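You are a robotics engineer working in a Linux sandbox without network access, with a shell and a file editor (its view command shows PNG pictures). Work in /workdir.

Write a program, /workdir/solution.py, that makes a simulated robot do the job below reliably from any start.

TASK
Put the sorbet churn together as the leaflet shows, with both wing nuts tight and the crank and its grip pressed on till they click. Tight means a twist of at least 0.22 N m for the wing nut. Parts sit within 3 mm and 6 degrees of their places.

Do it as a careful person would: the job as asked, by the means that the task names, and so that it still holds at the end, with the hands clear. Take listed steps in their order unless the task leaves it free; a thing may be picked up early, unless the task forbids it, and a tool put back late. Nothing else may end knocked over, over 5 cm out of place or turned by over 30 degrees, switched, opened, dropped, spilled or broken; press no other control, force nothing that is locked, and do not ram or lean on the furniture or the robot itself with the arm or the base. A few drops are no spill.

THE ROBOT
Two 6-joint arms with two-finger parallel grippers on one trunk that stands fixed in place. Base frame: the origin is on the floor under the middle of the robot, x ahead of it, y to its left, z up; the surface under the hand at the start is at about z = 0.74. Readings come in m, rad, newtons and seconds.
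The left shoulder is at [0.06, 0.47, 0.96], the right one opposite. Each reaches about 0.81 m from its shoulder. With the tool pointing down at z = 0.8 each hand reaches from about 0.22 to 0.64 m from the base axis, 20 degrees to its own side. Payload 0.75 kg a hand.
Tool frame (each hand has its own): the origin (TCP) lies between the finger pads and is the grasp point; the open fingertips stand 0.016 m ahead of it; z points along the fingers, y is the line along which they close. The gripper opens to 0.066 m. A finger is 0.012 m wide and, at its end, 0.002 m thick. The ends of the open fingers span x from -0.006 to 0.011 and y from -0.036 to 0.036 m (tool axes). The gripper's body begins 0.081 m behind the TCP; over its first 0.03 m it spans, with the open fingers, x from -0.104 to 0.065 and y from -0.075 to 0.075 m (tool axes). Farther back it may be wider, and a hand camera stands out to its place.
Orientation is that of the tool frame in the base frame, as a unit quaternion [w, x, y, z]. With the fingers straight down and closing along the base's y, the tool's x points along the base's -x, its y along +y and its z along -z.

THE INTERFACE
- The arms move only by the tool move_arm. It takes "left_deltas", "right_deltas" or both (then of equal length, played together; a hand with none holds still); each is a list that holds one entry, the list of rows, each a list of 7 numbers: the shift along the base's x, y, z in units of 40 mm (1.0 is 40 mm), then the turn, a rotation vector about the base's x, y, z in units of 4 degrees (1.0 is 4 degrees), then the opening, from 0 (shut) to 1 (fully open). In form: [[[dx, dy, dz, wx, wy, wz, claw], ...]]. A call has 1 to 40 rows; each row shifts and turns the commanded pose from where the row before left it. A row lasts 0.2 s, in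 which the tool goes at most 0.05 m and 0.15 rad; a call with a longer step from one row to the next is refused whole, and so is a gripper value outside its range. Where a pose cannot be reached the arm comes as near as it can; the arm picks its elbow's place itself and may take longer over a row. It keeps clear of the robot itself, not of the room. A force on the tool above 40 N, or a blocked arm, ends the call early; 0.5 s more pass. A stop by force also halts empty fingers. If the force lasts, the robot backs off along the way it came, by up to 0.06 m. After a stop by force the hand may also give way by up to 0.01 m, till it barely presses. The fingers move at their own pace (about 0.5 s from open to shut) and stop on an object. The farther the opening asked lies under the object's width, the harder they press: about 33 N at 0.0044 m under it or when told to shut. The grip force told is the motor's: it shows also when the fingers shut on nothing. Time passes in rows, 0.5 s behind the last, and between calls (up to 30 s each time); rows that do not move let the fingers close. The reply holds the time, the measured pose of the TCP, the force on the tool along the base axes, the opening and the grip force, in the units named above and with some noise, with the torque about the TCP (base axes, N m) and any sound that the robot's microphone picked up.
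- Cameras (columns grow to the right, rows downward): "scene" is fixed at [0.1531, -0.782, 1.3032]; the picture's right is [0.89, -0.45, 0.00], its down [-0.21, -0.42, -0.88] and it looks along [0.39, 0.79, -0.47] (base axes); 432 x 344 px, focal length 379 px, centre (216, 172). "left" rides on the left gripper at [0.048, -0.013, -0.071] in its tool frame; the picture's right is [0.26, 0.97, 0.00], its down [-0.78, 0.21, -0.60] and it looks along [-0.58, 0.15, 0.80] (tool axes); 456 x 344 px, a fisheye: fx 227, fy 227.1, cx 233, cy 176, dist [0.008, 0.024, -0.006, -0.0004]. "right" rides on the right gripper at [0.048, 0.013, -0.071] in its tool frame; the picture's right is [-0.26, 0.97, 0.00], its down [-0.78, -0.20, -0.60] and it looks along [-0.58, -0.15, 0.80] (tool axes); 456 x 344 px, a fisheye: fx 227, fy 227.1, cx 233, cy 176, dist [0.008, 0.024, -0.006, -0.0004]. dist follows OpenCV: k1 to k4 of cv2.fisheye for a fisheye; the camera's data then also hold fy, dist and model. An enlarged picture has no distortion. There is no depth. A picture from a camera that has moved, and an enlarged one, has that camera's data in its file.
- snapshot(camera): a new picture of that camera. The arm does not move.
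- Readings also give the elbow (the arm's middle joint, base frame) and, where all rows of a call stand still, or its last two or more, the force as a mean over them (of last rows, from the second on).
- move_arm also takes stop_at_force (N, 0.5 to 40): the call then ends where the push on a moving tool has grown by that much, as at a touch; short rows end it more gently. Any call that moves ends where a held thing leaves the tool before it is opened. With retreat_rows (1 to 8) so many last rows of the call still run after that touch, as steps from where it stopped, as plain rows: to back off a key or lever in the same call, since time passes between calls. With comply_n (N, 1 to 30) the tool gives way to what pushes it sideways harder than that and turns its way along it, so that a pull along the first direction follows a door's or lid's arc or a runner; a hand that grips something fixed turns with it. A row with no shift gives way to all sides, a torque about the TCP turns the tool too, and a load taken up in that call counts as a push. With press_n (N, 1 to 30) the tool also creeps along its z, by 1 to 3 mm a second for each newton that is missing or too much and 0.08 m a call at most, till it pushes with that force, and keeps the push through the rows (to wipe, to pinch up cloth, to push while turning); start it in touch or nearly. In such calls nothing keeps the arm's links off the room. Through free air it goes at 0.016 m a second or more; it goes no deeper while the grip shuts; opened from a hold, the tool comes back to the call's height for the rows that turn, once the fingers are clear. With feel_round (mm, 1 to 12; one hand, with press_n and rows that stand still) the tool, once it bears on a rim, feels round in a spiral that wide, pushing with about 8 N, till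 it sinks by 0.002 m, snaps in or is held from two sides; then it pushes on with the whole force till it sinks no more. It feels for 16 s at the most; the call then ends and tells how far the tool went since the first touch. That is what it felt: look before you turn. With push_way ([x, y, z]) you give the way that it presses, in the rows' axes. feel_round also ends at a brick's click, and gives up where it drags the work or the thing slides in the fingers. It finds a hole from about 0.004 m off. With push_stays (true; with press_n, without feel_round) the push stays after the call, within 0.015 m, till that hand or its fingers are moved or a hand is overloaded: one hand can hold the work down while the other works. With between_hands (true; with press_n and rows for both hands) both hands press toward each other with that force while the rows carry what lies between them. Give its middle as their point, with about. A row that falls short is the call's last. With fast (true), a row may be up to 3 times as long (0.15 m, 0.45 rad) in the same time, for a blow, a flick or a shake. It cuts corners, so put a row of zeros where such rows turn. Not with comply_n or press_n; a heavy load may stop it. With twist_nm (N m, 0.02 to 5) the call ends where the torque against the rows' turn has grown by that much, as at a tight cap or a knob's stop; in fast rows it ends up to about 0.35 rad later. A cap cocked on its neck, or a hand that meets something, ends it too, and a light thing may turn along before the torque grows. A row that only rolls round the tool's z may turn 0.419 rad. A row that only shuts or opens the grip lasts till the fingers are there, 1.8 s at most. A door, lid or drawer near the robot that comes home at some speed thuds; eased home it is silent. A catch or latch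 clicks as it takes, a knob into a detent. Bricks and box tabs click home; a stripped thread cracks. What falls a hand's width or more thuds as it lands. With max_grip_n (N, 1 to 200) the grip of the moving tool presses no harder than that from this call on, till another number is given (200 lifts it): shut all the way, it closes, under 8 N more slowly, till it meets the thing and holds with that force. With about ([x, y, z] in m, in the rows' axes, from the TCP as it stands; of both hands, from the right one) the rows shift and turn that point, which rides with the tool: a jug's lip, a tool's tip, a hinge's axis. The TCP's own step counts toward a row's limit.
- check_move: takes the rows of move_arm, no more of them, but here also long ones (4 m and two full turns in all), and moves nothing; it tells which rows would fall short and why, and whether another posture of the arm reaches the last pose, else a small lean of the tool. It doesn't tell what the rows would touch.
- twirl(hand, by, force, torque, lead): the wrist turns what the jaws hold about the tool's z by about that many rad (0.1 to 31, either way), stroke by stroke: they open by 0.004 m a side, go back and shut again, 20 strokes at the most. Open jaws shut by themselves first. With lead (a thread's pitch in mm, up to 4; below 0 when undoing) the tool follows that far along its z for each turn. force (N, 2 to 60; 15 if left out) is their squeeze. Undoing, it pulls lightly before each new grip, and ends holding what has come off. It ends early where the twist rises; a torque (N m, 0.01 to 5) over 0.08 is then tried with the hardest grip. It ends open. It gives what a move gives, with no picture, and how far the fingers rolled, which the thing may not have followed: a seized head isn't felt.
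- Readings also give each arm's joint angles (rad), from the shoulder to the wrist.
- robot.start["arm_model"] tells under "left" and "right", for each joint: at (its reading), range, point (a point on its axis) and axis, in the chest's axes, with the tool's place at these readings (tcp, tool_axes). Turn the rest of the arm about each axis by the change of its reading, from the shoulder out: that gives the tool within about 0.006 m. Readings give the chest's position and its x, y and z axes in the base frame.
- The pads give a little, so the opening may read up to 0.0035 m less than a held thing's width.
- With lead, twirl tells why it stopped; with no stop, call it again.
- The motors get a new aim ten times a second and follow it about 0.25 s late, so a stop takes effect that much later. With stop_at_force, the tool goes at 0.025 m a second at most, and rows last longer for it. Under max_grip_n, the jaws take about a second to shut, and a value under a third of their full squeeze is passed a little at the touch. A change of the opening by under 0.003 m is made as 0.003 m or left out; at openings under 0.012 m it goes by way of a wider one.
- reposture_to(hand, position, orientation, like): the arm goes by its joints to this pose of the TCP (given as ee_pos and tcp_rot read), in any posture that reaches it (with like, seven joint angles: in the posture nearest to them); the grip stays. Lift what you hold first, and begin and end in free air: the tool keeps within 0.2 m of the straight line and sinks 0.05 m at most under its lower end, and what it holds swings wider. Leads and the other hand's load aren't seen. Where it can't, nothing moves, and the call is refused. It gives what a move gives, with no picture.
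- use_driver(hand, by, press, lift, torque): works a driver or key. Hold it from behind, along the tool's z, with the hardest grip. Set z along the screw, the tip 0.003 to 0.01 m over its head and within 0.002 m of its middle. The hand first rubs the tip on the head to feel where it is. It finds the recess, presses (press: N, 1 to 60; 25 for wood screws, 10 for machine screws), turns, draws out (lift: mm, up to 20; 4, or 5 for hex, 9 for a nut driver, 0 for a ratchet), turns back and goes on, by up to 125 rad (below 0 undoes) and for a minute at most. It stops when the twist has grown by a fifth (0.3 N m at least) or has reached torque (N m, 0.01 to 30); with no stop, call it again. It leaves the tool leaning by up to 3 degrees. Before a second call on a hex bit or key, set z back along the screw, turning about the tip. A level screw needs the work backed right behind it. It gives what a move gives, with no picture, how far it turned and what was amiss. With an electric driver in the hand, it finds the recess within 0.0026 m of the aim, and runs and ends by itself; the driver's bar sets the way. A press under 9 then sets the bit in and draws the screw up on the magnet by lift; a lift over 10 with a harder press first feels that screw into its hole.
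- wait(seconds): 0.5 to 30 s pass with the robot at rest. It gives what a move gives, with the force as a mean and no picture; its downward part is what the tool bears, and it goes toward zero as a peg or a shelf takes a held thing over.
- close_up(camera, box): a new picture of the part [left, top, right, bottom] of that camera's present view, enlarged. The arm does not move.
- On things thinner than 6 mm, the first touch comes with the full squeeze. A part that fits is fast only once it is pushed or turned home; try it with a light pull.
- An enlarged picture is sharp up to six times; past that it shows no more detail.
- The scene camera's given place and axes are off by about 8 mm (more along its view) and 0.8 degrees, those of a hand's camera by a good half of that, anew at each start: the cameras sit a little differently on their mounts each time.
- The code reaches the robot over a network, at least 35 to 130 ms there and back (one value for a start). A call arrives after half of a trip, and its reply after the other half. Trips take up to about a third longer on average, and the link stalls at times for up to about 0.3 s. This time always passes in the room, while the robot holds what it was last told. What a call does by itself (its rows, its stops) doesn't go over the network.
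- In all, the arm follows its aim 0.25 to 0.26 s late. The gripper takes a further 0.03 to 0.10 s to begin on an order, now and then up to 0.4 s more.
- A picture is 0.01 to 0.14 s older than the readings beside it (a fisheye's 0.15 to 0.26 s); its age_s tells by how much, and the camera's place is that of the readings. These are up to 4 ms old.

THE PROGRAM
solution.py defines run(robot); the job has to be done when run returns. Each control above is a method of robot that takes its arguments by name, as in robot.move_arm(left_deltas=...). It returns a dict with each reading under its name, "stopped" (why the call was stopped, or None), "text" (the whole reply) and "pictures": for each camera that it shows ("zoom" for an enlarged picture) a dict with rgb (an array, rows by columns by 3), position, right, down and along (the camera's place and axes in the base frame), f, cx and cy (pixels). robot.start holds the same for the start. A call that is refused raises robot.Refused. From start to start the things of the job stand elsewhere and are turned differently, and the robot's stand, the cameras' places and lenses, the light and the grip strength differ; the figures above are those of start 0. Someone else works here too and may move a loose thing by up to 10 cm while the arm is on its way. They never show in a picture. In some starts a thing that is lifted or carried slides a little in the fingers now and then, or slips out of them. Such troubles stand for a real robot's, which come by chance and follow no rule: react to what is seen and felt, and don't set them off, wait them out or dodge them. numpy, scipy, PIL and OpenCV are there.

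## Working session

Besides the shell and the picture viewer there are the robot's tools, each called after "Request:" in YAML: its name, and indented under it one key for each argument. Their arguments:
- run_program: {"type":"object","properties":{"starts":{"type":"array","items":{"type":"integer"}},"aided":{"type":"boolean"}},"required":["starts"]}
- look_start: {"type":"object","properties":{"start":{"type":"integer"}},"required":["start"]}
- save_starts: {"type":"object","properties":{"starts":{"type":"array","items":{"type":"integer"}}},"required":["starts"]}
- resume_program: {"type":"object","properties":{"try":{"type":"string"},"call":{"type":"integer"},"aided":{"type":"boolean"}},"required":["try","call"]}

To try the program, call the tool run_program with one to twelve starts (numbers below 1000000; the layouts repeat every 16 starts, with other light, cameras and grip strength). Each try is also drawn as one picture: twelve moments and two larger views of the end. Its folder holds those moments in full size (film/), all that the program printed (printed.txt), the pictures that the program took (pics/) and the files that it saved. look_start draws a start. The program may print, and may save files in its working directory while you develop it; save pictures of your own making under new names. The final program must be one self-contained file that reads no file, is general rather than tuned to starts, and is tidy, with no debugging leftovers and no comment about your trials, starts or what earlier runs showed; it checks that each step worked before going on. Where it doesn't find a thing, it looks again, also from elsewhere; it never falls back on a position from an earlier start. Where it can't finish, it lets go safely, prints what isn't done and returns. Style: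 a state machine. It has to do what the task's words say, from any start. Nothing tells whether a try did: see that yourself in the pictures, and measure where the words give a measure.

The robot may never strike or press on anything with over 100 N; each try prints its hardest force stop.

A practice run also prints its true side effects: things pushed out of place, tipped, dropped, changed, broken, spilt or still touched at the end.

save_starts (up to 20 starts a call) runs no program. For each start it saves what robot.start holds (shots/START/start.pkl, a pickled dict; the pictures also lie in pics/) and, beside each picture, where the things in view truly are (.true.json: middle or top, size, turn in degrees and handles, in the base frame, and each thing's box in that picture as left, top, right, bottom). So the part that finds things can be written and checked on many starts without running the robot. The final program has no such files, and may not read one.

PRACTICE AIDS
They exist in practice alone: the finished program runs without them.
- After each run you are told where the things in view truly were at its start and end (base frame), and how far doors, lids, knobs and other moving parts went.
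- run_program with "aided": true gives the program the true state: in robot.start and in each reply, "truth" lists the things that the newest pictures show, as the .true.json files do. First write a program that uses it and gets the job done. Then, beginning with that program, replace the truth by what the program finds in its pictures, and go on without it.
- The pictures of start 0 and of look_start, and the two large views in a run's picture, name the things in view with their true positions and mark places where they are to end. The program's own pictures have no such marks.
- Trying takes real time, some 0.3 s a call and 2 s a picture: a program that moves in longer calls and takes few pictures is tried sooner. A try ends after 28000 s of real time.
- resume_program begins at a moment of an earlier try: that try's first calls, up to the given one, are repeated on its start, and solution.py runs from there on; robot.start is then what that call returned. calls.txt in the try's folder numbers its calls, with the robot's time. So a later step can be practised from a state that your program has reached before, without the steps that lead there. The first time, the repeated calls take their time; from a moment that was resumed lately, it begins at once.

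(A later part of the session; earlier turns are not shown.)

```bash
cd /workdir && cat src/c_vision.py
```

```text
# ---------------------------------------------------------------------------------------------------- pictures

TABLE_TINT = np.array([.88, 1.02, 1.1])


def remap(image, uv):
    return cv2.remap(image, uv.astype(np.float32), None, cv2.INTER_LINEAR, borderMode=cv2.BORDER_REPLICATE)


def camera_pose(data):
    return frame(Rotation.from_matrix(np.transpose([data['right'], data['down'], data['along']])).as_matrix(), data['position'])


def white_balance(data):
    """The gains that give the table, which fills most of the view ahead, its usual tint."""
    picture = Picture(data, 1)
    picture.pose = camera_pose(data)
    uv = picture.project(np.array(list(itertools.product(np.arange(.36, .7, .01), np.arange(-.42, .42, .01), [TABLE]))))
    colours = remap(picture.rgb, uv[picture.inside(uv)][None])[0].astype(float)
    colours = colours[(colours.max(1) > 70) & (colours.max(1) < 250)]
    tints, tint = colours / colours.mean(1, keepdims=True), TABLE_TINT
    for spread in (.3, .1, .1, .1):
        tint = np.median(np.r_[[tint], tints[norm(tints - tint) < spread]], 0)
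    return TABLE_TINT / tint


class Picture:
    """One picture of a hand camera: its pose, that pose's covariance (slack) and the fingers in its view."""

    def __init__(self, data, gain):
        self.rgb = np.clip(data['rgb'] * gain, 0, 255).astype(np.uint8)
        self.f, self.lens = data['f'], data.get('dist')
        self.centre = np.array([data['cx'], data['cy']]) - .5
        self.size = np.array(self.rgb.shape[1::-1])
        self.smooth = cv2.GaussianBlur(np.sqrt(self.rgb.astype(np.float32) * 255 + 400), (0, 0), .8)
        h, s, v = np.moveaxis(cv2.cvtColor(cv2.GaussianBlur(self.rgb, (0, 0), .7), cv2.COLOR_RGB2HSV), 2, 0)
        self.colours = np.array([(h > 94) & (h < 116) & (s > 100) & (v > 40), (h > 50) & (h < 90) & (s > 75) & (v > 20),
                                 ((h < 6) | (h > 170)) & (s > 90) & (v > 40), (h > 19) & (h < 40) & (s > 40) & (v > 50),
                                 (h > 5) & (h < 21) & (s > 60) & (v > 25), (s < 50) & (v > 130), s < 90, v < 85])
        self.pose, self.fingers, self.slack = np.eye(4), [], 1e-12 * np.eye(6)

    @property
    def eye(self):
        return self.pose[:3, 3]

    def anchor(self, pose, fit):
        """Corrects the camera's pose by the fit of a thing that is known to stand at pose."""
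        change = pose @ inv(fit.pose)
        self.pose, self.fingers = change @ self.pose, [(shape, change @ finger) for shape, finger in self.fingers]
        self.slack = carried(fit.covariance, self.eye - pose[:3, 3])

    def project(self, points):
        c = (points - self.eye) @ self.pose[:3, :3]
        if self.lens is None:
            return self.centre + self.f * c[..., :2] / np.maximum(c[..., 2:], 1e-4)
        angle = slant(c)
        angle = angle * np.polyval(np.r_[self.lens[::-1], 1], np.minimum(angle ** 2, 3))
        return self.centre + self.f * unit(c[..., :2]) * angle[..., None]

    def inside(self, uv, margin=3):
        shown = np.all((uv > margin) & (uv < self.size - 1 - margin), -1)
        return shown if self.lens is None else shown & (norm(uv - self.centre) < 1.03 * self.f)

    def shows(self, points, others=()):
        """Which points lie in the picture, hidden neither by the fingers nor by other things."""
        shown = self.inside(self.project(points))
        for things, grow in ((self.fingers, 1.2 * MM), (others, .3 * MM)):
            for shape, pose in things:
                shown[shown] = ~shape.hides(pose, self.eye, points[shown], grow)
        return shown

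    def outline(self, shape, pose, others=(), most=500):
        """The shape's visible edge points: places, pixels, normals in the picture, colours and edge numbers."""
        eye = move(inv(pose), self.eye)
        own, direction, colour, edge = shape.edges(eye)
        points = move(pose, own)
        uv = self.project(points)
        along = (self.project(points + 1e-4 * direction @ pose[:3, :3].T) - uv) * 1e4
        k = np.flatnonzero(self.inside(uv) & (norm(along) * norm(points - self.eye) > .2 * self.f))
        cell = (uv[k] // 4).astype(int)
        k = np.sort(k[np.unique((edge[k] * 1000 + cell[:, 0]) * 1000 + cell[:, 1], return_index=True)[1]])
        k = k[shape.strike(eye, own[k])[0] == 1]
        k = k[::1 + len(k) // most]
        k = k[self.shows(points[k], others)]
        return points[k], uv[k], unit(along[k])[:, ::-1] * (1, -1), colour[k], edge[k]

    def peaks(self, uv, normal, colour, reach):
        """Offsets and strengths of the picture's best edges along each normal, next to the right colour."""
        steps = np.arange(-reach - 3, reach + 4)
        line = uv[:, None] + steps[:, None] * normal[:, None]
        sides = [remap(self.smooth, line + k * normal[:, None, ::-1] * (1, -1)) for k in (-1.5, 0, 1.5)]
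        mean = sum(sides) / 3
        rise = norm(mean[:, 3:-1] - mean[:, 1:-3]) / 2
        before, here, after = rise[:, :-2], rise[:, 1:-1], rise[:, 2:]
        across = norm(sides[2] - sides[0])[:, 3:-3] / 3
        clean = np.maximum(here - 1.5 * across - .7, 0) * ((here > before) & (here >= after))
        at = np.clip(line.round().astype(int), 0, self.size - 1)
        match = self.colours[colour[:, None], at[..., 1], at[..., 0]]
        strength = clean / (clean + 5) * (.1 + .9 * (match[:, :-6] | match[:, 3:-3] | match[:, 6:]))
        where = steps[3:-3] + np.clip(.5 * (before - after) / np.minimum(before - 2 * here + after, -1e-6), -1, 1)
        best = np.argsort(-strength, 1)[:, :6]
        return np.take_along_axis(where, best, 1), np.take_along_axis(strength, best, 1)


def carried(covariance, way):
    """The covariance of a pose, told at a point that lies `way` from where it was told."""
    A = np.eye(6)
    A[:3, 3:] = np.cross(np.eye(3), way).T
    return A @ covariance @ A.T


def doubt(pose, spread, about=None):
    """The covariance of a pose that may be off by spread (three mm, three degrees) in the axes of a frame."""
    about = frame(p=pose[:3, 3]) if about is None else about
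    A = np.kron(np.eye(2), about[:3, :3]) * np.multiply(spread, [MM] * 3 + [DEG] * 3)
    return carried(A @ A.T, pose[:3, 3] - about[:3, 3])


class Fit:
    """A shape's pose drawn onto the edges of pictures, from a guess with a covariance and from coarse to fine.

    Each picture may see the shape a little apart from that pose, as far as its slack allows.
    """

    def __init__(self, shape, guess, covariance, pictures, others=(), coarse=3 * MM, fine=.25 * MM):
        self.pose, self.quality, self.count = guess, 0., 0
        prior = np.linalg.inv(block_diag(covariance, *[carried(p.slack, guess[:3, 3] - p.eye) for p in pictures]))
        apart, information = np.zeros((len(pictures), 6)), 0
        shares = np.c_[np.ones(len(pictures)), np.eye(len(pictures))]
        for blur in np.geomspace(coarse, fine, 2 + int(np.log2(coarse / fine))):
            rows = [(np.kron(shares[k], J), *rest) for k, picture in enumerate(pictures)
                    for J, *rest in self.rows(picture, shape, nudged(self.pose, apart[k]), others, blur)]
            if not rows:
                self.quality = 0.
                break
            J, where, strength, sigma, noise = (np.concatenate(column) for column in zip(*rows))
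            step, back = np.zeros(len(prior)), prior @ np.r_[offset(self.pose, guess), -apart.ravel()]
            for _ in range(5):
                near = strength * np.exp(-.5 * ((where - (J @ step)[:, None]) / sigma[:, None]) ** 2)
                total = near.sum(1) + 1e-12
                trust = total / (total + .3)
                weighted = J.T * trust / noise
                information = weighted @ J
                step = np.linalg.solve(information + prior, weighted @ ((near * where).sum(1) / total) + back)
            self.pose, self.quality, self.count = nudged(self.pose, step[:6]), trust.mean(), len(trust)
            apart += step[6:].reshape(-1, 6)
        self.covariance = np.linalg.inv(information + prior)[:6, :6]

    @staticmethod
    def rows(picture, shape, pose, others, blur):
        points, uv, normal, colour, edge = picture.outline(shape, pose, others)
        if len(points) < 8:
            return []
        scale = picture.f / norm(points - picture.eye)
        sigma = np.clip(blur * scale, .9, 30)
        slope = np.array([((picture.project(points + 1e-5 * e) - uv) * normal).sum(1) * 1e5 for e in np.eye(3)]).T
        noise = sigma ** 2 + np.minimum(np.bincount(edge)[edge], 30) * ((.12 * MM * scale) ** 2 + .02)
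        return [(np.c_[slope, np.cross(points - pose[:3, 3], slope)],
                 *picture.peaks(uv, normal, colour, int(2.5 * np.median(sigma)) + 2), sigma, noise)]


# ------------------------------------------------------------------------------------------------------ search

class Chart:
    """Pictures laid out as top views of a piece of the table at any height, to slide templates over."""
    STEP, LEVEL, COARSE = 2 * MM, 6 * MM, 4

    def __init__(self, pictures, low, high):
        self.pictures, self.layers, self.looks = pictures, {}, {}
        self.low = np.array(low, float)
        self.cells = np.ceil((high - self.low) / self.STEP / self.COARSE).astype(int) * self.COARSE
        axes = [self.low[k] + self.STEP * (np.arange(0, self.cells[k], self.COARSE) + (self.COARSE - 1) / 2) for k in range(2)]
        self.grid = np.stack(np.meshgrid(*axes, [TABLE], indexing='ij'), -1).reshape(len(axes[0]), -1, 3)

    def views(self, level):
        """Each picture with the pixels of the cells at a level, and how much it counts there."""
        points = self.grid + UP * level * self.LEVEL
        if level not in self.looks:
            self.looks[level] = [p.shows(points.reshape(-1, 3)).reshape(points.shape[:2]) for p in self.pictures]
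        for picture, shown in zip(self.pictures, self.looks[level]):
            if shown.any():
                steep = np.maximum(unit(picture.eye - points)[..., 2], 0) ** 2
                weight = cv2.erode(np.float32(shown * steep), np.ones((2, 2)))
                yield picture, *(cv2.resize(np.float32(a), self.cells[::-1]) for a in (picture.project(points), weight))

    def layer(self, level, channel):
        """The pictures' mean at a level: of a colour, or of the edges (channels -1, -2: their doubled angle)."""
        if (level, channel) not in self.layers:
            channels = (channel,) if channel >= 0 else (-1, -2)
            total, weights = np.zeros((len(channels), *self.cells), np.float32), np.full(self.cells, .05, np.float32)
            for picture, uv, weight in self.views(level):
                if channel >= 0:
                    total += weight * remap(np.float32(picture.colours[channel]), uv)
                else:
                    view = cv2.GaussianBlur(remap(picture.smooth, uv), (0, 0), .6)
                    gx, gy = (cv2.Sobel(view, -1, k, 1 - k) / 8 for k in range(2))
                    xx, yy, xy = (cv2.transform(a * b, np.ones((1, 3))) for a, b in ((gx, gx), (gy, gy), (gx, gy)))
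                    total += np.array([xx - yy, 2 * xy]) * weight / (xx + yy + 40)
                weights += weight
            for c, values in zip(channels, total / weights):
                self.layers[level, c] = values
        return self.layers[level, channel]

    def template(self, shape, rest):
        """Points of a resting shape that show from above: level edges with their normals, and colours."""
        eye = move(inv(rest), UP * 9)
        own, direction, _, _ = shape.edges(eye)
        points, direction = move(rest, own), direction @ rest[:3, :3].T
        k = np.flatnonzero((shape.strike(eye, own)[0] == 1) & (abs(direction[:, 2]) < .5))
        k = k[np.argsort(-points[k, 2].round(3), kind='stable')]
        angle = heading(direction) + np.pi / 2
        cells = np.c_[points[k, :2] // (1.2 * self.STEP), np.round(2 * angle[k] / np.pi) % 2]
        k = np.sort(k[np.unique(cells, axis=0, return_index=True)[1]])
        k = k[::1 + len(k) // 90]
        tops, colours = shape.from_above(rest, shape.radius / 14)
        bright = np.flatnonzero(colours < COLOURS.index('metal'))
        bright = bright[::1 + len(bright) // 40]
        return points[k], angle[k], tops[bright], colours[bright]

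    def match(self, cells, yaw, edges, normals, tops, colours):
        """How well a template, turned by yaw, fits at each of the cells (flat indices)."""
        def under(points):
            steps = (move(turn('z', yaw), points) / (self.STEP, self.STEP, self.LEVEL)).round().astype(int)
            return [(level, cells + (i * self.cells[1] + j)) for i, j, level in steps]

        score = sum(np.float32(w) * self.layer(level, channel).take(at, mode='clip')
                    for (level, at), a in zip(under(edges), 2 * (normals + yaw))
                    for channel, w in ((-1, np.cos(a)), (-2, np.sin(a)))) / len(edges)
        if len(tops):
            shares = (self.layer(level, c).take(at, mode='clip') for (level, at), c in zip(under(tops), colours))
            score = (score + .2) * (.2 + .8 * sum(shares) / len(tops))
        return score

    def places(self):
        return self.low + self.STEP * np.moveaxis(np.indices(self.cells), 0, -1)

    def find(self, shape, rest, yaws, count, allowed=True):
        """The best places of a resting shape, as (score, pose)."""
        template = self.template(shape, rest)
        sparse = [column[::1 + len(column) // n] for column, n in zip(template, (14, 14, 8, 8))]
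        lattice = np.flatnonzero((np.indices(self.cells) % 2 == 0).all(0) & allowed)
        around = (np.arange(-1, 2)[:, None] * self.cells[1] + np.arange(-1, 2)).ravel()
        best, turned, found = np.full(self.cells, -9, np.float32), np.zeros(self.cells, np.float32), []
        for yaw in yaws if len(lattice) else ():
            likely = lattice[np.argsort(-self.match(lattice, yaw, *sparse))[:600]]
            cells = np.unique(likely[:, None] + around).clip(0, best.size - 1)
            score = self.match(cells, yaw, *template)
            better = score > best.flat[cells]
            best.flat[cells[better]], turned.flat[cells[better]] = score[better], yaw
        while len(found) < count and best.max() > 0:
            cell = np.unravel_index(best.argmax(), best.shape)
            found.append((best[cell], shift(*self.low + self.STEP * np.array(cell), TABLE) @ turn('z', turned[cell]) @ rest))
            cv2.circle(best, (int(cell[1]), int(cell[0])), int(min(.6 * shape.radius, .025) / self.STEP), -9, -1)
        return found

    def front(self, nearest):
        """Where the table begins: the last long straight edge before the nearest thing that stands on it."""
        x, y = np.moveaxis(self.places(), -1, 0)
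        strength = self.layer(0, -1)[:, abs(y[0]) < .45].mean(1) * (x[:, 0] < nearest) * (x[:, 0] > nearest - .09)
        edges = x[strength > max(.15, .7 * strength.max()), 0]
        return edges.max() if len(edges) else nearest

    def bare(self):
        """The cells where the pictures show the table itself."""
        votes = np.zeros(self.cells, np.float32)
        for picture, uv, weight in self.views(0):
            colour = cv2.blur(remap(picture.rgb, uv), (3, 3)).astype(np.float32)
            bright = colour.mean(2) + 1
            tint = colour / bright[..., None] - TABLE_TINT
            like = (norm(tint) < .11) & (tint[..., 1] - tint[..., 0] > -.065) & (bright > 60)
            votes += weight * np.where(like, 1, -.25)
        return cv2.medianBlur(np.uint8(votes > .05), 7) > 0


# ------------------------------------------------------------------------------------------------- calibration

class Calibration:
    """How an arm's joints and its camera's mount differ from what the robot tells."""
    SPREAD = np.r_[np.array([1, 1, 1.2, 2.5, 2.5, 2.5]) * DEG, [3 * MM] * 3, [.5 * DEG] * 3]

    def __init__(self, hand, told_mount):
        self.hand, self.told_mount = hand, told_mount
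        self.set(np.zeros(12))

    def set(self, errors):
        self.errors, self.mount = errors, nudged(self.told_mount, errors[6:])

    def true(self, read):
        """The true pose of the tool for a pose that is read."""
        return forward(self.hand, inverse(self.hand, read) + self.errors[:6])


def calibrate(sightings, tub):
    """Sets the arms' errors from each one's views of the tub: (read pose, tub in the camera's frame, whitening)."""
    stacked = {arm: [np.array(column) for column in zip(*views)] for arm, views in sightings.items() if views}

    def apply(x):
        for k, arm in enumerate(stacked):
            arm.set(x[3 + 12 * k:15 + 12 * k] * Calibration.SPREAD)
        return nudged(tub, np.array([x[0], x[1], 0, 0, 0, 10 * x[2]]) * MM)

    def misfit(x):
        pose = apply(x)
        return np.concatenate([(whiten @ offset(seen, inv(arm.true(read) @ arm.mount) @ pose)[..., None]).ravel()
                               for arm, (read, seen, whiten) in stacked.items()] + [x[3:]])

    start = np.concatenate([np.zeros(3)] + [arm.errors / Calibration.SPREAD for arm in stacked])
    return apply(least_squares(misfit, start, loss='soft_l1', f_scale=2, max_nfev=12).x)
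```

```bash
cd /workdir && cat src/d_arm.py src/e_plan.py
```

```text
# -------------------------------------------------------------------------------------------------------- arms

SAG = 11 * MM


class Arm:
    """One arm with its gripper and camera. Its poses are true ones: the calibration is applied to all readings."""

    def __init__(self, robot, hand):
        self.robot, self.hand, self.claw, self.at_rest = robot, hand, 1., False
        self.note(robot.start)
        self.aim, self.load = self.read, None
        self.first_picture = robot.start['pictures'][hand]
        self.calibration = Calibration(hand, inv(self.read) @ camera_pose(self.first_picture))
        self.gain = white_balance(self.first_picture)

    def note(self, reply):
        self.read = frame(Rotation.from_quat(np.roll(reply[self.hand + '_tcp_rot'], -1)).as_matrix(),
                          reply[self.hand + '_ee_pos'])
        self.gap, self.force = reply[self.hand + '_finger_gap'], np.array(reply[self.hand + '_wrist_force'])
        return reply

    @property
    def q(self):
        return inverse(self.hand, self.read) + self.calibration.errors[:6]

    @property
    def tool(self):
        return self.calibration.true(self.read)

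    def reading(self, q):
        """What the tool's pose reads at true joint angles."""
        return forward(self.hand, q - self.calibration.errors[:6])

    def play(self, aims, **options):
        """Commands one aim after the other, a row each; returns the last reply."""
        steps = offset(np.concatenate([[self.aim], aims[:-1]]), aims) / ([.04] * 3 + [4 * DEG] * 3)
        rows = np.c_[steps, np.full(len(steps), self.claw)].round(5).tolist()
        self.aim, self.at_rest = aims[-1], False
        for k in range(0, len(rows), 40):
            try:
                reply = self.note(self.robot.move_arm(**{self.hand + '_deltas': [rows[k:k + 40]]}, **options))
            except self.robot.Refused as refusal:
                self.aim = self.read
                raise Trouble(f'a move was refused: {refusal}')
            if reply['stopped']:
                self.aim = self.read
                if not options:
                    raise Trouble(f'the {self.hand} arm stopped: {reply["stopped"]}')
                break
        return reply

    def follow(self, path, speed, lag=None, **options):
        """Runs smoothly along joint angles that lie close together, at up to `speed` m a second.

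        The aim starts as far from the path as it is now, and ends `lag` from it (by default just as far).
        """
        poses = self.reading(path)
        steps = offset(poses[:-1], poses[1:])
        length = np.r_[0, np.cumsum(np.maximum(norm(steps[:, :3]), .3 * norm(steps[:, 3:])) + 1e-9)]
        rows = int(length[-1] / (.2 * speed)) + 1
        pace = np.minimum(1, np.minimum(np.arange(1, rows + 3), np.arange(rows + 2, 0, -1)) / 3) if rows > 2 else np.ones(rows)
        done = np.cumsum(pace) / pace.sum()
        poses = self.reading(np.transpose([np.interp(done * length[-1], length, column) for column in path.T]))
        now = offset(self.reading(path[0]), self.aim)
        lags = now + np.outer(done, (now if lag is None else lag) - now)
        return self.play(np.array([nudged(pose, step) for pose, step in zip(poses, lags)]), **options)

    def line(self, pose, speed=.08, **options):
        """Shifts the aim by the straight way from where the tool is to pose."""
        start = self.tool
        way = offset(start, pose)
        path = inverse(self.hand, np.array([nudged(start, k * way) for k in np.linspace(0, 1, 12)]))
        if not within(path[-1], -.12):
            raise Trouble(f'the {self.hand} arm does not reach')
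        return self.follow(path, speed, **options)

    def miss(self, pose, point=(0, 0, 0)):
        """The step from the tool's pose to `pose`, told at a point of the tool."""
        return offset(self.tool @ shift(*point), pose @ shift(*point))

    def glide(self, pose, before, way=UP, point=(0, 0, 0), close=.5 * MM, tries=4):
        """Comes onto a pose by stations some lengths before it, so that the joints' friction does not turn round."""
        for length in before:
            self.line(frame(p=way * length) @ pose)
            if length > 0 and self.force[2] > 13 and -self.miss(pose, point)[:3] @ way > length + 5 * MM:
                raise Trouble(f'something is in the way of the {self.hand} hand')
        for _ in range(tries):
            miss = self.miss(pose, point)
            if norm(miss[:2]) < close and abs(miss[2]) < 2 * close and norm(miss[3:]) < 20 * close:
                break
            self.line(pose)

    def withdraw(self, length):
        """Draws the tool back along its fingers, or as far as the arm can."""
        poses = raised(backed(self.tool, np.linspace(0, length, 12)), SAG / 2)
        self.line(poses[max(np.cumprod(within(inverse(self.hand, poses), -.05)).sum() - 1, 0)])

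    def relax(self):
        """Brings the aim back to the tool, so that the arm no longer pushes."""
        self.play(np.array([raised(self.read, SAG / 2)]))

    def grip(self, gap):
        self.claw = min(gap / OPEN, 1.)
        self.play(np.array([self.aim]))

    def look(self, points=None):
        """A picture of the whole view, or enlarged round the points."""
        if not self.at_rest:
            self.note(self.robot.wait(seconds=.5))
            self.at_rest = True
        if points is None:
            return self.posed(self.robot.snapshot(camera=self.hand)['pictures'][self.hand])
        view = self.posed(self.first_picture)
        uv = view.project(points)
        uv = uv[view.shows(points)]
        if not len(uv) or np.ptp(uv, axis=0).max() > 210:
            return self.look()
        half = max(38, np.ptp(uv, axis=0).max() * .55 + 8)
        middle = np.clip((uv.min(0) + uv.max(0)) / 2, half, view.size - half)
        corners = [int(v) for v in np.r_[middle - half, middle + half]]
        return self.posed(self.robot.close_up(camera=self.hand, box=corners)['pictures']['zoom'])

    def posed(self, data):
        return self.repose(Picture(data, self.gain), self.read, self.gap)

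    def repose(self, picture, read, gap):
        tool = self.calibration.true(read)
        picture.pose, picture.fingers, picture.taken = tool @ self.calibration.mount, fingers(tool, gap), (read, gap)
        return picture


# ---------------------------------------------------------------------------------------------------- planning

HOVER, OPENING, REGRASP = .055, 16 * MM, 2.5


def lattice(xs, ys, zs, step):
    """Points on the faces of a box (mm)."""
    axes = [np.linspace(a, b, int((b - a) / step) + 2) for a, b in (xs, ys, zs)]
    points = np.array(list(itertools.product(*axes)))
    return points[((points == points.min(0)) | (points == points.max(0))).any(1)] * MM


def thinned(points, step):
    return points[np.unique(np.floor(points / step), axis=0, return_index=True)[1]]


def spread_out(points, count, first=0):
    """The numbers of some points that lie far from each other."""
    chosen = [first]
    while len(chosen) < min(count, len(points)):
        chosen.append(int(norm(points[:, None] - points[chosen]).min(1).argmax()))
    return chosen


FINGER_POINTS = np.r_[thinned(FINGER.points, .012), [(x * MM, y * MM, .016) for x in both(5.5) for y in (1, 3)]]
BODY_POINTS = np.concatenate([lattice(both(22), both(75), (-105, -78), 22), lattice((38, 65), both(24), (-90, -64), 25),
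                              lattice((-104, -40), both(28), (-150, -84), 30), lattice(both(40), both(36), (-235, -120), 38)])
FOREARM_POINTS = lattice(both(30), both(30), (60, 280), 60)


def hand_points(gap):
    side = FINGER_POINTS + (0, gap / 2, 0)
    return np.concatenate([side, side * (1, -1, 1), BODY_POINTS])


class Part:
    """A part and where it is: loose on the table, or fitted in the churn."""

    def __init__(self, name, pose=None):
        self.name, self.kind, self.shape = name, KINDS[name], SHAPES[name]
        self.fitted, self.failed = False, []
        self.put(pose)

    def put(self, pose):
        self.pose = pose
        if pose is not None:
            self.skin = np.r_[self.shape.from_above(pose, 3 * MM)[0], move(pose, self.shape.points)]

    @property
    def middle(self):
        return move(self.pose, self.shape.middle)


class Room:
    """The heights of what stands on the table, and balls round the other arm: what a hand has to keep clear of."""
    STEP, LOW, CELLS = 4 * MM, np.array([-.2, -1.]), (320, 500)
    MARGINS = ((1, 2 * MM), (2, 8 * MM), (4, 22 * MM))
    PLACES = LOW + STEP * (np.moveaxis(np.indices(CELLS), 0, -1) + .5)

    def __init__(self, ground, skins=(), arms=()):
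        self.heights, self.arms = ground.copy(), arms
        for skin in skins:
            np.maximum.at(self.heights.reshape(-1), self.cell(skin), skin[:, 2])
        self.grown = np.array([cv2.dilate(self.heights, cv2.getStructuringElement(cv2.MORPH_ELLIPSE, (2 * n + 1,) * 2))
                               + over for n, over in self.MARGINS]).reshape(len(self.MARGINS), -1)

    @classmethod
    def cell(cls, points):
        i, j = (np.clip(((points[..., k] - cls.LOW[k]) / cls.STEP).astype(int), 0, cls.CELLS[k] - 1) for k in range(2))
        return i * cls.CELLS[1] + j

    def over(self, points, margin):
        return points[..., 2] - self.grown[margin, self.cell(points)]

    def clear(self, hand, q, points, margin):
        """Whether the arm, with points that ride on its tool, is clear at each of the joint angles."""
        upper, fore, tool = links(hand, q)
        margin = np.broadcast_to(margin, len(q))[:, None]
        clear = np.ones(len(q), bool)
        for some in (points[::7], points):
            for k in np.array_split(np.flatnonzero(clear), len(q) // 1000 + 1):
                clear[k] = self.over(move(tool[k], some), margin[k]).min(1) > -2 * MM
        k = np.flatnonzero(clear)
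        arm, own = move(fore[k], FOREARM_POINTS), move(tool[k], points[::5])
        clear[k] = self.over(arm, 2).min(1) > 0
        for height in (.1, .17, .24):
            clear[k] &= norm(own - move(upper[k], (0, 0, height))[:, None]).min(1) > .065
        for other in self.arms:
            for centre, radius in self.balls(other) if other.hand != hand else ():
                clear[k] &= norm(np.concatenate([own, arm[:, ::3]], 1) - centre).min(1) > radius + .025
        return clear

    @staticmethod
    def balls(arm):
        _, fore, tool = links(arm.hand, arm.q)
        return [(move(link, np.array(point) * MM), radius * MM) for link, point, radius in (
            (tool, (0, 0, -25), 55), (tool, (0, 0, -95), 85), (tool, (-70, 0, -115), 55), (tool, (0, 0, -190), 65),
            (fore, (0, 0, 220), 55), (fore, (0, 0, 140), 55), (fore, (0, 0, 60), 55), (fore, (0, 0, 0), 65))]

    def cost(self, hand, tools, gap, rise):
        """How awkward each tool pose is to come to from behind and from `rise` over it; infinite if it is not."""
        q, high, behind = (inverse(hand, poses) for poses in (tools, raised(tools, rise), backed(tools, min(rise, HOVER))))
        k = np.flatnonzero(within(np.array([q, high, behind]), .03).all(0)
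                           & (np.maximum(abs(q - high), abs(q - behind)).max(1) < 1.2))
        k = k[self.clear(hand, q[k], hand_points(gap), 0)]
        k = k[self.clear(hand, behind[k], hand_points(gap), 1)]
        cost = np.full(len(q), np.inf)
        q, elbow = q[k], np.minimum(q[k, 2], high[k, 2])
        cost[k] = ((slant(-tools[k, :3, 2]) / .6) ** 2 + 3 * np.maximum(1 - elbow, 0) + 3 * np.maximum(.6 - q[:, 4], 0)
                   + .1 * q[:, 3] ** 2 + .03 * q[:, 5] ** 2 + 2. * ~self.clear(hand, q, hand_points(gap + 8 * MM), 0))
        return cost

    def route(self, hand, start, goal, points, rng):
        """Joint angles from start to goal that keep clear, by way of raised postures if need be."""
        ends = forward(hand, np.array([start, goal]))

        def leg(a, b):
            return np.linspace(a, b, int(abs(b - a).max() / .025) + 2)

        def free(a, b):
            q = leg(a, b)
            corners = move(forward(hand, q), points[::40])
            away = np.min([norm(corners - move(end, points[::40])).max(1) for end in ends], 0)
            q, away = q[away > .012], away[away > .012]
            return not len(q) or self.clear(hand, q, points, np.digitize(away, (.035, .08))).all()

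        def vias(q):
            lifts = np.outer(np.arange(0, 1, .12), (0, -1, .2, 0, .6, 0))
            ups = inverse(hand, raised(forward(hand, q), np.arange(.04, .25, .04)))
            loose = np.abs(rng.normal(0, .6, (25, 1))) * lifts[5] + rng.normal(0, .2, (25, 6))
            tried = np.clip(np.r_[q + lifts, ups[within(ups)], q + loose], np.minimum(Q_LOW, q), np.maximum(Q_HIGH, q))
            return [via for via in tried if free(q, via)]

        if free(start, goal):
            return leg(start, goal)
        ways = sorted(((start, a, b, goal) for a, b in itertools.product(vias(start), vias(goal))),
                      key=lambda way: norm(np.diff(way, axis=0) * (1, 1, .8, .4, .5, .2)).sum())
        for way in ways[:400]:
            if free(way[1], way[2]):
                return np.concatenate([leg(a, b) for a, b in zip(way, way[1:])])
        raise Trouble(f'the {hand} arm has no clear way')

    def vantages(self, arm, target, distance, direction, cone, rng, count=4000):
        """Joint angles from which the camera sees the target over its fingers, and how far each strays from the wish."""
        towards = unit(direction + cone * rng.normal(0, .6, (count, 3)))
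        length = distance * np.exp(rng.normal(0, .15, count))
        sight = turn('x', .07 * SIDE[arm.hand]) @ turn('y', -.3)
        tools = (frame(p=target + towards * length[:, None]) @ turn('z', heading(towards)) @ turn('y', slant(towards)) @ DOWN
                 @ turn('z', rng.uniform(-np.pi, np.pi, count)) @ inv(sight) @ shift(*-arm.calibration.mount[:3, 3]))
        q = inverse(arm.hand, tools)
        ray = target + towards[:, None] * np.arange(.03, distance * .7, .008)[:, None]
        k = np.flatnonzero(within(q, .1) & (abs(q[:, 3]) < 1.5))
        k = k[self.clear(arm.hand, q[k], hand_points(OPEN), 2)]
        if len(k) < 10 and cone < 1:
            return self.vantages(arm, target, 1.1 * distance, direction, 1.5 * cone, rng)
        if not len(k):
            raise Trouble(f'the {arm.hand} camera has no place to look from')
        blocked = (ray[k, :, 2] < self.heights.flat[self.cell(ray[k])]).any(1)
        return q[k], (norm(towards[k] - unit(direction)) / cone) ** 2 + (np.log(length[k] / distance) / .25) ** 2 + 6 * blocked


Move = collections.namedtuple('Move', 'cost part hand grasp width pose is_goal')


def grasp_costs(room, kind, poses, rise, wanted=True):
    """For each pose of a part, each hand and each grasp: the least cost over the part's like turns, and that turn."""
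    costs = np.full((len(poses), len(HANDS), len(kind.grasps), len(kind.alike)), np.inf)
    wanted = np.broadcast_to(wanted, costs.shape[1:3])
    for (h, hand), width in itertools.product(enumerate(HANDS), np.unique(kind.widths)):
        grasps = np.flatnonzero(wanted[h] & (kind.widths == width))
        for k in np.array_split(np.arange(len(poses)), len(poses) * len(grasps) * len(kind.alike) // 20000 + 1):
            tools = poses[k, None, None] @ kind.alike @ kind.grasps[grasps, None]
            level = (abs(tools[..., 2, 1]) < .25) & (tools[..., 2, 2] < -.3)
            cost = np.full(level.shape, np.inf)
            cost[level] = room.cost(hand, tools[level], width + OPENING, rise)
            costs[k[:, None], h, grasps] = cost
    return costs.min(-1), costs.argmin(-1)


def cheapest_move(part, goals, rise, suited, stops, rooms, must_stop):
    """The first of the moves that bring a part to one of its goals, by way of stops on the table if need be.

    Only the suited grasps may bring it to a goal. The rooms are those round the part, the stops and the goals.
    """
    kind, (room, stop_room, goal_room) = part.kind, rooms
    take, take_turn = (a[0] for a in grasp_costs(room, kind, part.pose[None], HOVER))
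    for hand, tool in part.failed:
        near = norm(offset(tool, part.pose @ kind.alike[take_turn] @ kind.grasps) * (30, 30, 30, 2, 2, 2)) < 1
        take[HANDS.index(hand)] += 2 * near[HANDS.index(hand)]
    ends, turns = grasp_costs(goal_room, kind, goals, rise, suited)
    direct, poses, first = ends.min(0), goals, ends + (np.inf if must_stop else 0)
    if (take + first).min() > 1.5 * REGRASP and np.isfinite(take).any():
        places, waste = stops()
        via, via_turns = grasp_costs(stop_room, kind, places, HOVER, np.isfinite(take) | np.isfinite(direct))
        onward = direct
        for _ in range(2):
            stopping = via + (REGRASP + waste + (via + onward).min((1, 2)))[:, None, None]
            onward = np.minimum(direct, stopping.min(0, initial=np.inf))
        poses, first, turns = np.r_[goals, places], np.r_[first, stopping], np.r_[turns, via_turns]
    total = take + first
    p, h, g = np.unravel_index(total.argmin(), total.shape)
    start_turn = kind.alike[take_turn[h, g]]
    return Move(total.min(), part, HANDS[h], start_turn @ kind.grasps[g], kind.widths[g],
                poses[p] @ kind.alike[turns[p, h, g]] @ inv(start_turn), p < len(goals))
```

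```bash
cd /workdir && cat src/f_bench.py src/g_hands.py
```

```text
# ------------------------------------------------------------------------------------------------------- bench

ON_TABLE = (8, 8, .7, .2, .2, 10)
LEAST_QUALITY = {'tub': .3, 'can': .36, 'pack': .28, 'dasher': .32, 'lid': .38, 'bridge': .38, 'bush': .36, 'nut': .38,
                 'crank': .3, 'grip': .32}
WHOLE_TABLE = (.1, -.72), (.92, .62)
OVERVIEW = {'right': ((.3, -.05), (.3, -.25), (.3, -.47), (.5, -.45), (.68, -.52), (.68, -.33), (.5, -.25), (.64, -.15)),
            'left': ((.33, .12), (.55, .2), (.55, .42), (.33, .38))}


class Lost(Trouble):
    """A part is not where it was."""

    def __init__(self, part):
        super().__init__(f'the {part.name} is not where it was')
        self.part = part


class Bench:
    """The arms, the table and the parts on it, with the skills of moving about and finding things."""

    def __init__(self, robot):
        self.rng = np.random.default_rng(0)
        self.arms = {hand: Arm(robot, hand) for hand in HANDS}
        self.parts = [Part(name) for name in ('tub', 'pack', 'pack', 'pack', 'pack', 'can', 'lid', 'bridge', 'dasher',
                                              'crank', 'grip', 'bush', 'nut', 'nut')]
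        self.tub = self.parts[0]
        x = Room.PLACES[..., 0]
        self.bare, self.front = None, .18
        self.ground = self.with_robot(TABLE + np.where(x > .6, .27, .21))

    @staticmethod
    def with_robot(heights):
        places = Room.PLACES
        heights = np.where((places[..., 0] < .1) & (abs(places[..., 1]) < .25), 1.6, heights)
        for shoulder in SHOULDER.values():
            heights = np.where(norm(places - shoulder[:2]) < .09, shoulder[2] + .03, heights)
        return np.float32(heights)

    def named(self, name):
        return [part for part in self.parts if part.name == name]

    def standing(self, *but):
        """The parts whose place is known and that are in no hand."""
        held = [arm.load.part for arm in self.arms.values() if arm.load]
        return [part for part in self.parts if part.pose is not None and part not in (*but, *held)]

    def others(self, *but):
        """The (shape, pose) of all that may hide something."""
        return [(part.shape, part.pose) for part in self.standing(*but)] + [
            (arm.load.part.shape, arm.tool @ arm.load.pose) for arm in self.arms.values()
            if arm.load and arm.load.part not in but]

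    def room(self, *but, arms=False):
        return Room(self.ground, [part.skin for part in self.standing(*but)], list(self.arms.values()) if arms else ())

    # ---- moving

    def travel(self, arm, q):
        points = hand_points(arm.gap)
        if arm.load:
            points = np.r_[points, move(arm.load.pose, thinned(arm.load.part.shape.points, .01))]
        path = self.room(arms=True).route(arm.hand, arm.q, q, points, self.rng)
        arm.follow(path, .15 if arm.load else .19, lag=np.r_[UP * SAG / 2, 0, 0, 0])

    def park(self, arm):
        """Takes an arm up and out of the other's way."""
        q = inverse(arm.hand, shift(.2, -.68 * SIDE[arm.hand], 1.14) @ turn('z', -SIDE[arm.hand]) @ DOWN)
        if abs(arm.q - q)[:3].max() > .1:
            self.travel(arm, q)

    def other(self, arm):
        return self.arms[HANDS[1 - HANDS.index(arm.hand)]]

    def use(self, hand, point=None):
        """An arm, with the other out of its way: parked, unless it is far from the point where this one works."""
        other = self.other(self.arms[hand])
        if point is None or norm((other.tool[:3, 3] - point)[:2]) < .3 or SIDE[hand] * (point[1] - other.tool[1, 3]) > 0:
            self.park(other)
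        return self.arms[hand]

    def nearest(self, point):
        return self.use('left' if point[1] > .06 else 'right')

    def aim(self, arm, target, distance, direction=None, cone=.35):
        """Brings a camera to look at the target, by default from as nearly over it as the arm likes."""
        inward = (SHOULDER[arm.hand] - target) * (1, 1, 0)
        direction = UP + unit(inward) * max(norm(inward) - .5, 0) / .3 if direction is None else direction
        q, stray = self.room(arms=True).vantages(arm, target, distance, direction, cone, self.rng)
        self.travel(arm, q[(stray + .5 * norm((q - arm.q) * (1, 1, 1, 1, 1, .7))).argmin()])

    # ---- calibrating and finding

    def calibrate(self):
        """Finds the tub, and learns each arm's errors from views of it."""
        sightings, pictures = {arm.calibration: [] for arm in self.arms.values()}, []
        for hand in HANDS:
            arm = self.use(hand)
            inward = np.array([-.45, -.4 * SIDE[hand], 1])
            for y in (0, -.15, .15, -.3, .3):
                if self.tub.pose is None:
                    self.aim(arm, np.array([.52, y, TABLE + .1]), .42, inward)
                    self.sight_tub(arm, sightings)
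            if self.tub.pose is None:
                raise Trouble('the tub is not to be seen')
            q, stray = self.room(arms=True).vantages(arm, self.tub.middle, .32, inward, .8, self.rng)
            q = q[stray < max(1.5, np.quantile(stray, .3))]
            q = q[spread_out(q * (1, 1, 1, 1, 1, .6), 7, norm(q - arm.q).argmin())]
            for posture in sorted(q, key=lambda posture: posture[5] * np.sign(-arm.q[5] + 1e-9)):
                self.travel(arm, posture)
                self.sight_tub(arm, sightings)
            if len(sightings[arm.calibration]) < 4:
                raise Trouble(f'the {hand} arm could not be calibrated')
            pictures += [(arm, picture) for picture in self.overview(arm)]
        for arm, picture in pictures:
            arm.repose(picture, *picture.taken).slack = doubt(picture.pose, (.7, .7, .7, .1, .1, .1))
        return [picture for _, picture in pictures]

    def sight_tub(self, arm, sightings):
        tub, picture = self.tub, arm.look()
        if tub.pose is None:
            chart, yaws = Chart([picture], (.25, -.4), (.85, .4)), tub.kind.yaws(np.eye(4))
        else:
            chart = Chart([picture], tub.pose[:2, 3] - .19, tub.pose[:2, 3] + .19)
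            yaws = heading(tub.pose[:, 0]) + np.array([-6, 0, 6]) * DEG
        for _, guess in chart.find(tub.shape, np.eye(4), yaws, 1):
            wide = doubt(guess, (10, 10, 10, 3, 3, 5))
            fit = Fit(tub.shape, guess, wide, [picture], coarse=6 * MM, fine=1.5 * MM)
            closer = arm.look(move(fit.pose, tub.shape.points))
            fit = Fit(tub.shape, fit.pose, wide, [picture, closer], coarse=1.5 * MM)
            if fit.quality > LEAST_QUALITY['tub']:
                axes = np.kron(np.eye(2), picture.pose[:3, :3])
                spread = axes.T @ (fit.covariance + doubt(fit.pose, (.5, .5, .5, .1, .1, .1), picture.pose)) @ axes
                sightings[arm.calibration].append(
                    (arm.read, inv(picture.pose) @ fit.pose, np.linalg.cholesky(np.linalg.inv(spread)).T))
                tub.put(calibrate(sightings, guess if tub.pose is None else tub.pose))

    def overview(self, arm):
        pictures = []
        for place in OVERVIEW[arm.hand]:
            self.aim(arm, np.array([*place, TABLE]), .36)
            pictures.append(arm.look())
        return pictures

    def survey(self, pictures):
        """Maps the table, finds all parts on it, and takes whatever else stands there for an obstacle."""
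        chart = Chart(pictures, *WHOLE_TABLE)
        cells = ((Room.PLACES - chart.low) / chart.STEP)[..., ::-1]
        bare = cv2.remap(np.uint8(chart.bare()), np.float32(cells), None, cv2.INTER_NEAREST)
        bare = cv2.morphologyEx(bare, cv2.MORPH_OPEN, np.ones((3, 3)))
        x, y = np.moveaxis(Room.PLACES, -1, 0)
        self.bare = bare > 0
        self.hunt(chart, usual=True)
        self.search()
        footprints = np.concatenate([part.skin for part in self.standing()])
        self.front = chart.front(footprints[:, 0].min())
        self.bare &= x > self.front
        i, j = np.unravel_index(Room.cell(footprints), Room.CELLS)
        among = cv2.fillConvexPoly(np.zeros(Room.CELLS, np.uint8), cv2.convexHull(np.int32(np.c_[j, i])), 1) > 0
        unknown = np.uint8(~self.bare & ~among & (x > self.front) & (y < footprints[:, 1].max() + .1))
        for operation, size in ((cv2.MORPH_OPEN, 3), (cv2.MORPH_CLOSE, 11), (cv2.MORPH_OPEN, 10)):
            unknown = cv2.morphologyEx(unknown, operation, np.ones((size, size))) * ~among
        depth = cv2.distanceTransform(unknown, cv2.DIST_L2, 3) * Room.STEP
        self.bare = (self.bare | among) & (y < footprints[:, 1].max() + .02)
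        self.ground = self.with_robot(TABLE - 2 * MM + unknown * np.minimum(.02 + 1.6 * depth, .27))

    def missing(self):
        return [part for part in self.parts if part.pose is None]

    def search(self, near=None):
        """Looks for the missing parts: round a place first, then over the whole table, each time from elsewhere."""
        for whole in (False, False, True, True)[2 * (near is None):]:
            if not self.missing():
                return
            if whole:
                pictures = [picture for hand in HANDS for picture in self.overview(self.use(hand))]
            else:
                arm, pictures = self.nearest(near), []
                for _ in range(3):
                    self.aim(arm, near + (*self.rng.uniform(-.08, .08, 2), 0), .34)
                    pictures.append(arm.look())
            chart = Chart(pictures, *(WHOLE_TABLE if whole else (near[:2] - .26, near[:2] + .26)))
            for usual in (True, False):
                self.hunt(chart, usual)
        if self.missing():
            raise Trouble(f'the {self.missing()[0].name} is not to be found')

    def hunt(self, chart, usual):
        """Looks in a chart for the missing parts, resting in their usual ways or in others."""
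        cells = Room.cell(chart.places())
        from_table = cv2.distanceTransform(np.uint8(~self.bare), cv2.DIST_L2, 3).flat[cells] * Room.STEP
        for kind in dict.fromkeys(part.kind for part in self.missing()):
            wanted = [part for part in self.missing() if part.kind is kind]
            rests = kind.usual if usual else kind.rests[len(kind.usual):]
            taken = Room(np.zeros(Room.CELLS, np.float32), [part.skin for part in self.standing()]).grown[0][cells] > TABLE
            allowed = ~taken & (from_table < kind.shape.radius) & (chart.places()[..., 0] > self.front)
            found = sorted((candidate for rest in rests
                            for candidate in chart.find(kind.shape, rest, kind.yaws(rest), len(wanted) + 3, allowed)),
                           key=lambda candidate: -candidate[0])
            tried = []
            for place in (move(pose, kind.shape.middle) for _, pose in found):
                if wanted and len(tried) < len(wanted) + 4 and all(norm(place - other) > .025 for other in tried):
                    tried.append(place)
                    fit = self.confirm(kind, place, chart.pictures)
                    known = [part.middle for part in self.standing() if part.kind is kind]
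                    if fit and all(norm(move(fit.pose, kind.shape.middle) - other) > .018 for other in known):
                        wanted.pop().put(fit.pose)

    def confirm(self, kind, place, pictures):
        """The fit of a part near a place, if it is there: a small part is looked at from close by."""
        size = kind.shape.radius
        if size < .058:
            arm = self.nearest(place)
            self.aim(arm, place, .27)
            pictures = [arm.look(place + lattice(*[both(size / MM)] * 2, both(10), 30))]
        else:
            pictures = sorted((p for p in pictures if p.shows(place[None])[0]), key=lambda p: slant(p.eye - place))[:4]
        chart, fits = Chart(pictures, place[:2] - size - .04, place[:2] + size + .04), []
        near = norm(chart.places() - place[:2]) < .03
        for rest in kind.rests:
            for _, pose in chart.find(kind.shape, rest, kind.yaws(rest), 1, near):
                spot = frame(p=(pose @ inv(rest))[:3, 3])
                for guess in (pose, spot @ turn('z', np.pi) @ inv(spot) @ pose)[:1 + (abs(rest[2, 2]) < .9)]:
                    fits.append(Fit(kind.shape, guess, doubt(guess, ON_TABLE), pictures, self.others()))
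        best = max(fits, key=lambda fit: fit.quality, default=None)
        return best if best and best.quality > LEAST_QUALITY[kind.name] else None


# ---------------------------------------------------------------------------------------------------- handling

IN_HAND = (1.5, 1, 1.5, 2, 4, 3)
AXLE, SPARE = .07, 14 * MM


class Load:
    """A part in a hand: its pose in the tool's frame and its width between the fingers."""

    def __init__(self, part, pose, width):
        self.part, self.pose, self.width = part, pose, width


class Handler(Bench):
    """Picks parts up, sets them down and draws the tub over the table."""

    def __init__(self, robot):
        super().__init__(robot)
        self.reserved = np.zeros((0, 3))

    def sight(self, arm, part, spread=ON_TABLE):
        """Measures a standing part with one camera."""
        picture = arm.look(move(part.pose, part.shape.points) + self.rng.uniform(-.01, .01, part.shape.points.shape))
        fit = Fit(part.shape, part.pose, doubt(part.pose, spread), [picture], self.others(part))
        if fit.quality < LEAST_QUALITY[part.name]:
            raise Lost(part)
        part.put(fit.pose)

    def take(self, arm, part, grasp, width):
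        """Shuts the fingers on a part, after a last look at it."""
        arm.claw = min((width + OPENING) / OPEN, 1.)
        self.travel(arm, inverse(arm.hand, backed(part.pose @ grasp, HOVER)))
        self.sight(arm, part, (4, 4, 1.5, .5, .5, 5))
        tool = part.pose @ grasp
        tool = nudged(tool, np.r_[0, 0, 0, np.cross(tool[:3, 1], unit(tool[:3, 1] * (1, 1, 0)))])
        tool = raised(tool, max(TABLE + MM - move(tool, FINGER_POINTS)[:, 2].min(), 0))
        part.failed.append((arm.hand, tool))
        arm.glide(tool, (.03, .012, .004), -tool[:3, 2], close=.8 * MM)
        if norm(arm.miss(tool)[:3]) > 4 * MM:
            raise Trouble(f'the fingers did not get to the {part.name}')
        arm.grip(0)
        if not max(width - 4.5 * MM, .3 * MM) < arm.gap < width + 2.5 * MM:
            raise Trouble(f'the fingers did not get the {part.name}')
        part.failed.pop()
        arm.load = Load(part, inv(tool) @ part.pose, width)

    def pick(self, arm, part, grasp, width):
        self.take(arm, part, grasp, width)
        arm.line(raised(arm.tool, HOVER + SAG))
        self.feel(arm)

    def feel(self, arm):
        """Measures how a part sits in the fingers, with that hand's camera."""
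        load = arm.load
        picture = arm.look(move(arm.tool @ load.pose, load.part.shape.points))
        guess = arm.tool @ load.pose
        fit = Fit(load.part.shape, guess, doubt(guess, IN_HAND, arm.tool), [picture])
        if fit.quality > LEAST_QUALITY[load.part.name]:
            load.pose = inv(arm.tool) @ fit.pose

    def release(self, arm):
        """Opens the fingers and draws them back."""
        load = arm.load
        load.part.put(arm.tool @ load.pose)
        arm.grip(load.width + OPENING)
        arm.load = None
        arm.withdraw(HOVER)

    def set_down(self, arm, pose):
        part = arm.load.part
        self.travel(arm, inverse(arm.hand, raised(pose @ inv(arm.load.pose), HOVER)))
        self.feel(arm)
        tool = pose @ inv(arm.load.pose)
        arm.glide(tool, (.025, .008, -.003), tries=0)
        if arm.miss(tool)[2] < -6 * MM:
            raise Trouble(f'something is in the way of the {part.name}')
        self.release(arm)
        part.put(pose)
        self.sight(arm, part, (4, 4, 1.5, .5, .5, 5))

    def stops(self, part, rests):
        """Free places on the table for a part, and a cost for each that favours leaving wide spaces whole."""
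        empty = self.bare & (self.room(part).heights < TABLE + MM) & (self.from_reserved(part) > .012)
        free = cv2.distanceTransform(np.uint8(empty), cv2.DIST_L2, 5) * Room.STEP
        reach = np.min([norm(Room.PLACES - shoulder[:2]) for shoulder in SHOULDER.values()], 0)
        poses = []
        for rest in rests:
            outline = thinned(move(rest, part.shape.points) * (1, 1, 0), .008)
            cells = (free > np.ptp(outline, axis=0)[:2].min() / 2 + SPARE) & (reach > .27) & (reach < .68)
            spots = shift(*Room.PLACES[::2, ::2][cells[::2, ::2]].T, TABLE)
            for yaw in np.arange(0, 2 * np.pi if len(part.kind.yaws(rest)) > 1 else .1, np.pi / 6):
                fitting = spots[free.flat[Room.cell(move(spots @ turn('z', yaw), outline))].min(-1) > SPARE]
                while len(fitting):
                    spot = fitting[(free + .05 * reach).flat[Room.cell(fitting[:, :2, 3])].argmin()]
                    poses.append(spot @ turn('z', yaw) @ rest)
                    fitting = fitting[norm((fitting - spot)[:, :2, 3]) > .07]
        poses = np.array(poses).reshape(-1, 4, 4)
        return poses, 8 * np.minimum(free.flat[Room.cell(move(poses, part.shape.middle))], .1)

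    # ---- the tub

    def tub_goal(self):
        """Where both arms reach into the tub, and the right hand stands upright over both studs."""
        x = max(self.front + .095, .38)
        reach = min(.5 + (x - .38) / 2, .53)
        way = np.array([x - SHOULDER['right'][0], 0])
        way[1] = np.sqrt(reach ** 2 - way[0] ** 2)
        now = heading(self.tub.pose[:, 0])
        return shift(*SHOULDER['right'][:2] + way, TABLE) @ turn('z', now + wrap(heading(way) + np.pi / 2 - now, np.pi))

    def tub_is_handy(self):
        studs = move(self.tub.pose, [(k * STUD, 0, 0) for k in both(1)])
        miss = offset(self.tub.pose, self.tub_goal())
        return norm(studs[:, :2] - SHOULDER['right'][:2]).max() < .547 and norm(miss[:2]) < .025 and miss[0] < .015

    def tub_way(self, grip, goal):
        """The poses by which the tub, led by a point of its rim, comes to its goal: it trails like a cart."""
        axle = shift(*-AXLE * unit(grip[:2])) @ turn('z', heading(grip))
        start, end = self.tub.pose @ axle, goal @ axle
        way, first = end[:2, 3] - start[:2, 3], heading(start[:, 0])
        course = first + wrap(heading(way) - first) if norm(way) > .012 else first
        marks = np.array([(*start[:2, 3], first), (*start[:2, 3], course), (*end[:2, 3], course),
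                          (*end[:2, 3], course + wrap(heading(end[:, 0]) - course))])
        length = np.r_[0, np.cumsum(norm(np.diff(marks, axis=0) * (1, 1, .16)) + 1e-9)]
        x, y, yaw = (np.interp(np.linspace(0, length[-1], 40), length, column) for column in marks.T)
        return shift(x, y, TABLE) @ turn('z', yaw) @ inv(axle), length[-1] / 39

    def plan_draw(self):
        """The hand, the grasp and the tub's poses of the pull that brings it nearest to its goal."""
        tub, goal, plans = self.tub, self.tub_goal(), []
        room = Room(self.ground, [tub.skin])
        grasps = (tub.kind.alike[:, None] @ tub.kind.grasps).reshape(-1, 4, 4)
        for hand in HANDS:
            costs = room.cost(hand, tub.pose @ grasps, tub.kind.widths[0] + OPENING, HOVER)
            for grasp, cost in zip(grasps[costs < np.inf], costs[costs < np.inf]):
                poses, step = self.tub_way(grasp[:3, 3], goal)
                q = inverse(hand, poses @ grasp)
                good = within(q, .08) & within(inverse(hand, backed(poses @ grasp, HOVER)), .03)
                done = int(np.cumprod(good & (abs(np.diff(q, axis=0, prepend=q[:1])).max(1) < .2)).sum())
                if done > 3:
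                    left = norm(offset(poses[done - 1], goal) * (1, 1, 1, 0, 0, .1))
                    plans.append((left + .35 * step * done + .004 * cost, hand, grasp, poses[:done]))
        if not plans:
            raise Trouble('no hand can draw the tub')
        return min(plans, key=lambda plan: plan[0])[1:]

    def reserve(self, grasp, poses):
        """Notes the space that the tub and the hand that draws it pass through."""
        goal = self.tub_goal()
        sweep = np.r_[poses, [nudged(poses[-1], k * offset(poses[-1], goal)) for k in np.linspace(0, 1, 20)]]
        tub = thinned(move(inv(self.tub.pose), self.tub.skin), 6 * MM)
        tub[:, 2] = np.where(norm(tub[:, :2]) < .1, 0, .095)
        tools = np.r_[poses @ grasp, backed(poses[[0, -1]] @ grasp, HOVER)]
        self.reserved = np.r_[move(sweep, tub).reshape(-1, 3), move(tools, hand_points(.03)).reshape(-1, 3)]

    def from_reserved(self, part):
        """How far each cell lies from the reserved space, as far as that is low enough to matter to a part."""
        outside = np.ones(Room.CELLS, np.uint8)
        outside.flat[Room.cell(self.reserved[self.reserved[:, 2] < part.skin[:, 2].max() + .015])] = 0
        return cv2.distanceTransform(outside, cv2.DIST_L2, 5) * Room.STEP

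    def in_the_way(self):
        return [part for part in self.standing(self.tub)
                if not part.fitted and self.from_reserved(part).flat[Room.cell(part.skin)].min() < SPARE]

    def draw(self, hand, grasp, poses):
        """Draws the tub along, lifting a little so that it does not tip. The aim leads by as much as the arm trails."""
        arm, tub = self.use(hand), self.tub
        self.take(arm, tub, grasp, tub.kind.widths[0])
        path = arm.reading(inverse(hand, poses @ grasp))
        ways = unit(np.gradient(path[:, :3, 3], axis=0))
        lead, lift = .015, np.r_[UP * .018, 0, 0, 0]
        arm.play(np.array([nudged(arm.aim, lift)]))
        for stretch in np.array_split(np.arange(1, len(path)), min(6, len(path) - 1)):
            aims = [nudged(path[k], lift + np.r_[lead * ways[k], 0, 0, 0]) for k in stretch]
            arm.play(np.array([nudged(arm.aim, share * offset(arm.aim, aims[0])) for share in (.3, .6)] + aims))
            lead = np.clip(offset(arm.read, arm.aim)[:3] @ ways[stretch[-1]], .01, .055)
        arm.relax()
        self.release(arm)
        self.find_tub(arm, tub.pose)

    def find_tub(self, arm, near):
        """Measures the tub anew; what is fitted in it has gone along."""
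        tub, before = self.tub, self.tub.pose
        for distance in (.3, .42, .36):
            self.aim(arm, move(near, tub.shape.middle), distance, np.array([-.4, -.4 * SIDE[arm.hand], 1]))
            picture = arm.look()
            chart = Chart([picture], near[:2, 3] - .25, near[:2, 3] + .25)
            for _, guess in chart.find(tub.shape, np.eye(4), tub.kind.yaws(np.eye(4)), 1):
                guess = min(guess @ tub.kind.alike, key=lambda pose: norm(offset(pose, near)))
                fit = Fit(tub.shape, guess, doubt(guess, ON_TABLE), [picture, arm.look(move(guess, tub.shape.points))])
                if fit.quality > LEAST_QUALITY['tub']:
                    for part in self.standing():
                        if part.fitted or part is tub:
                            part.put(fit.pose @ inv(before) @ part.pose)
                    return
        raise Trouble('the tub is not to be seen')
```

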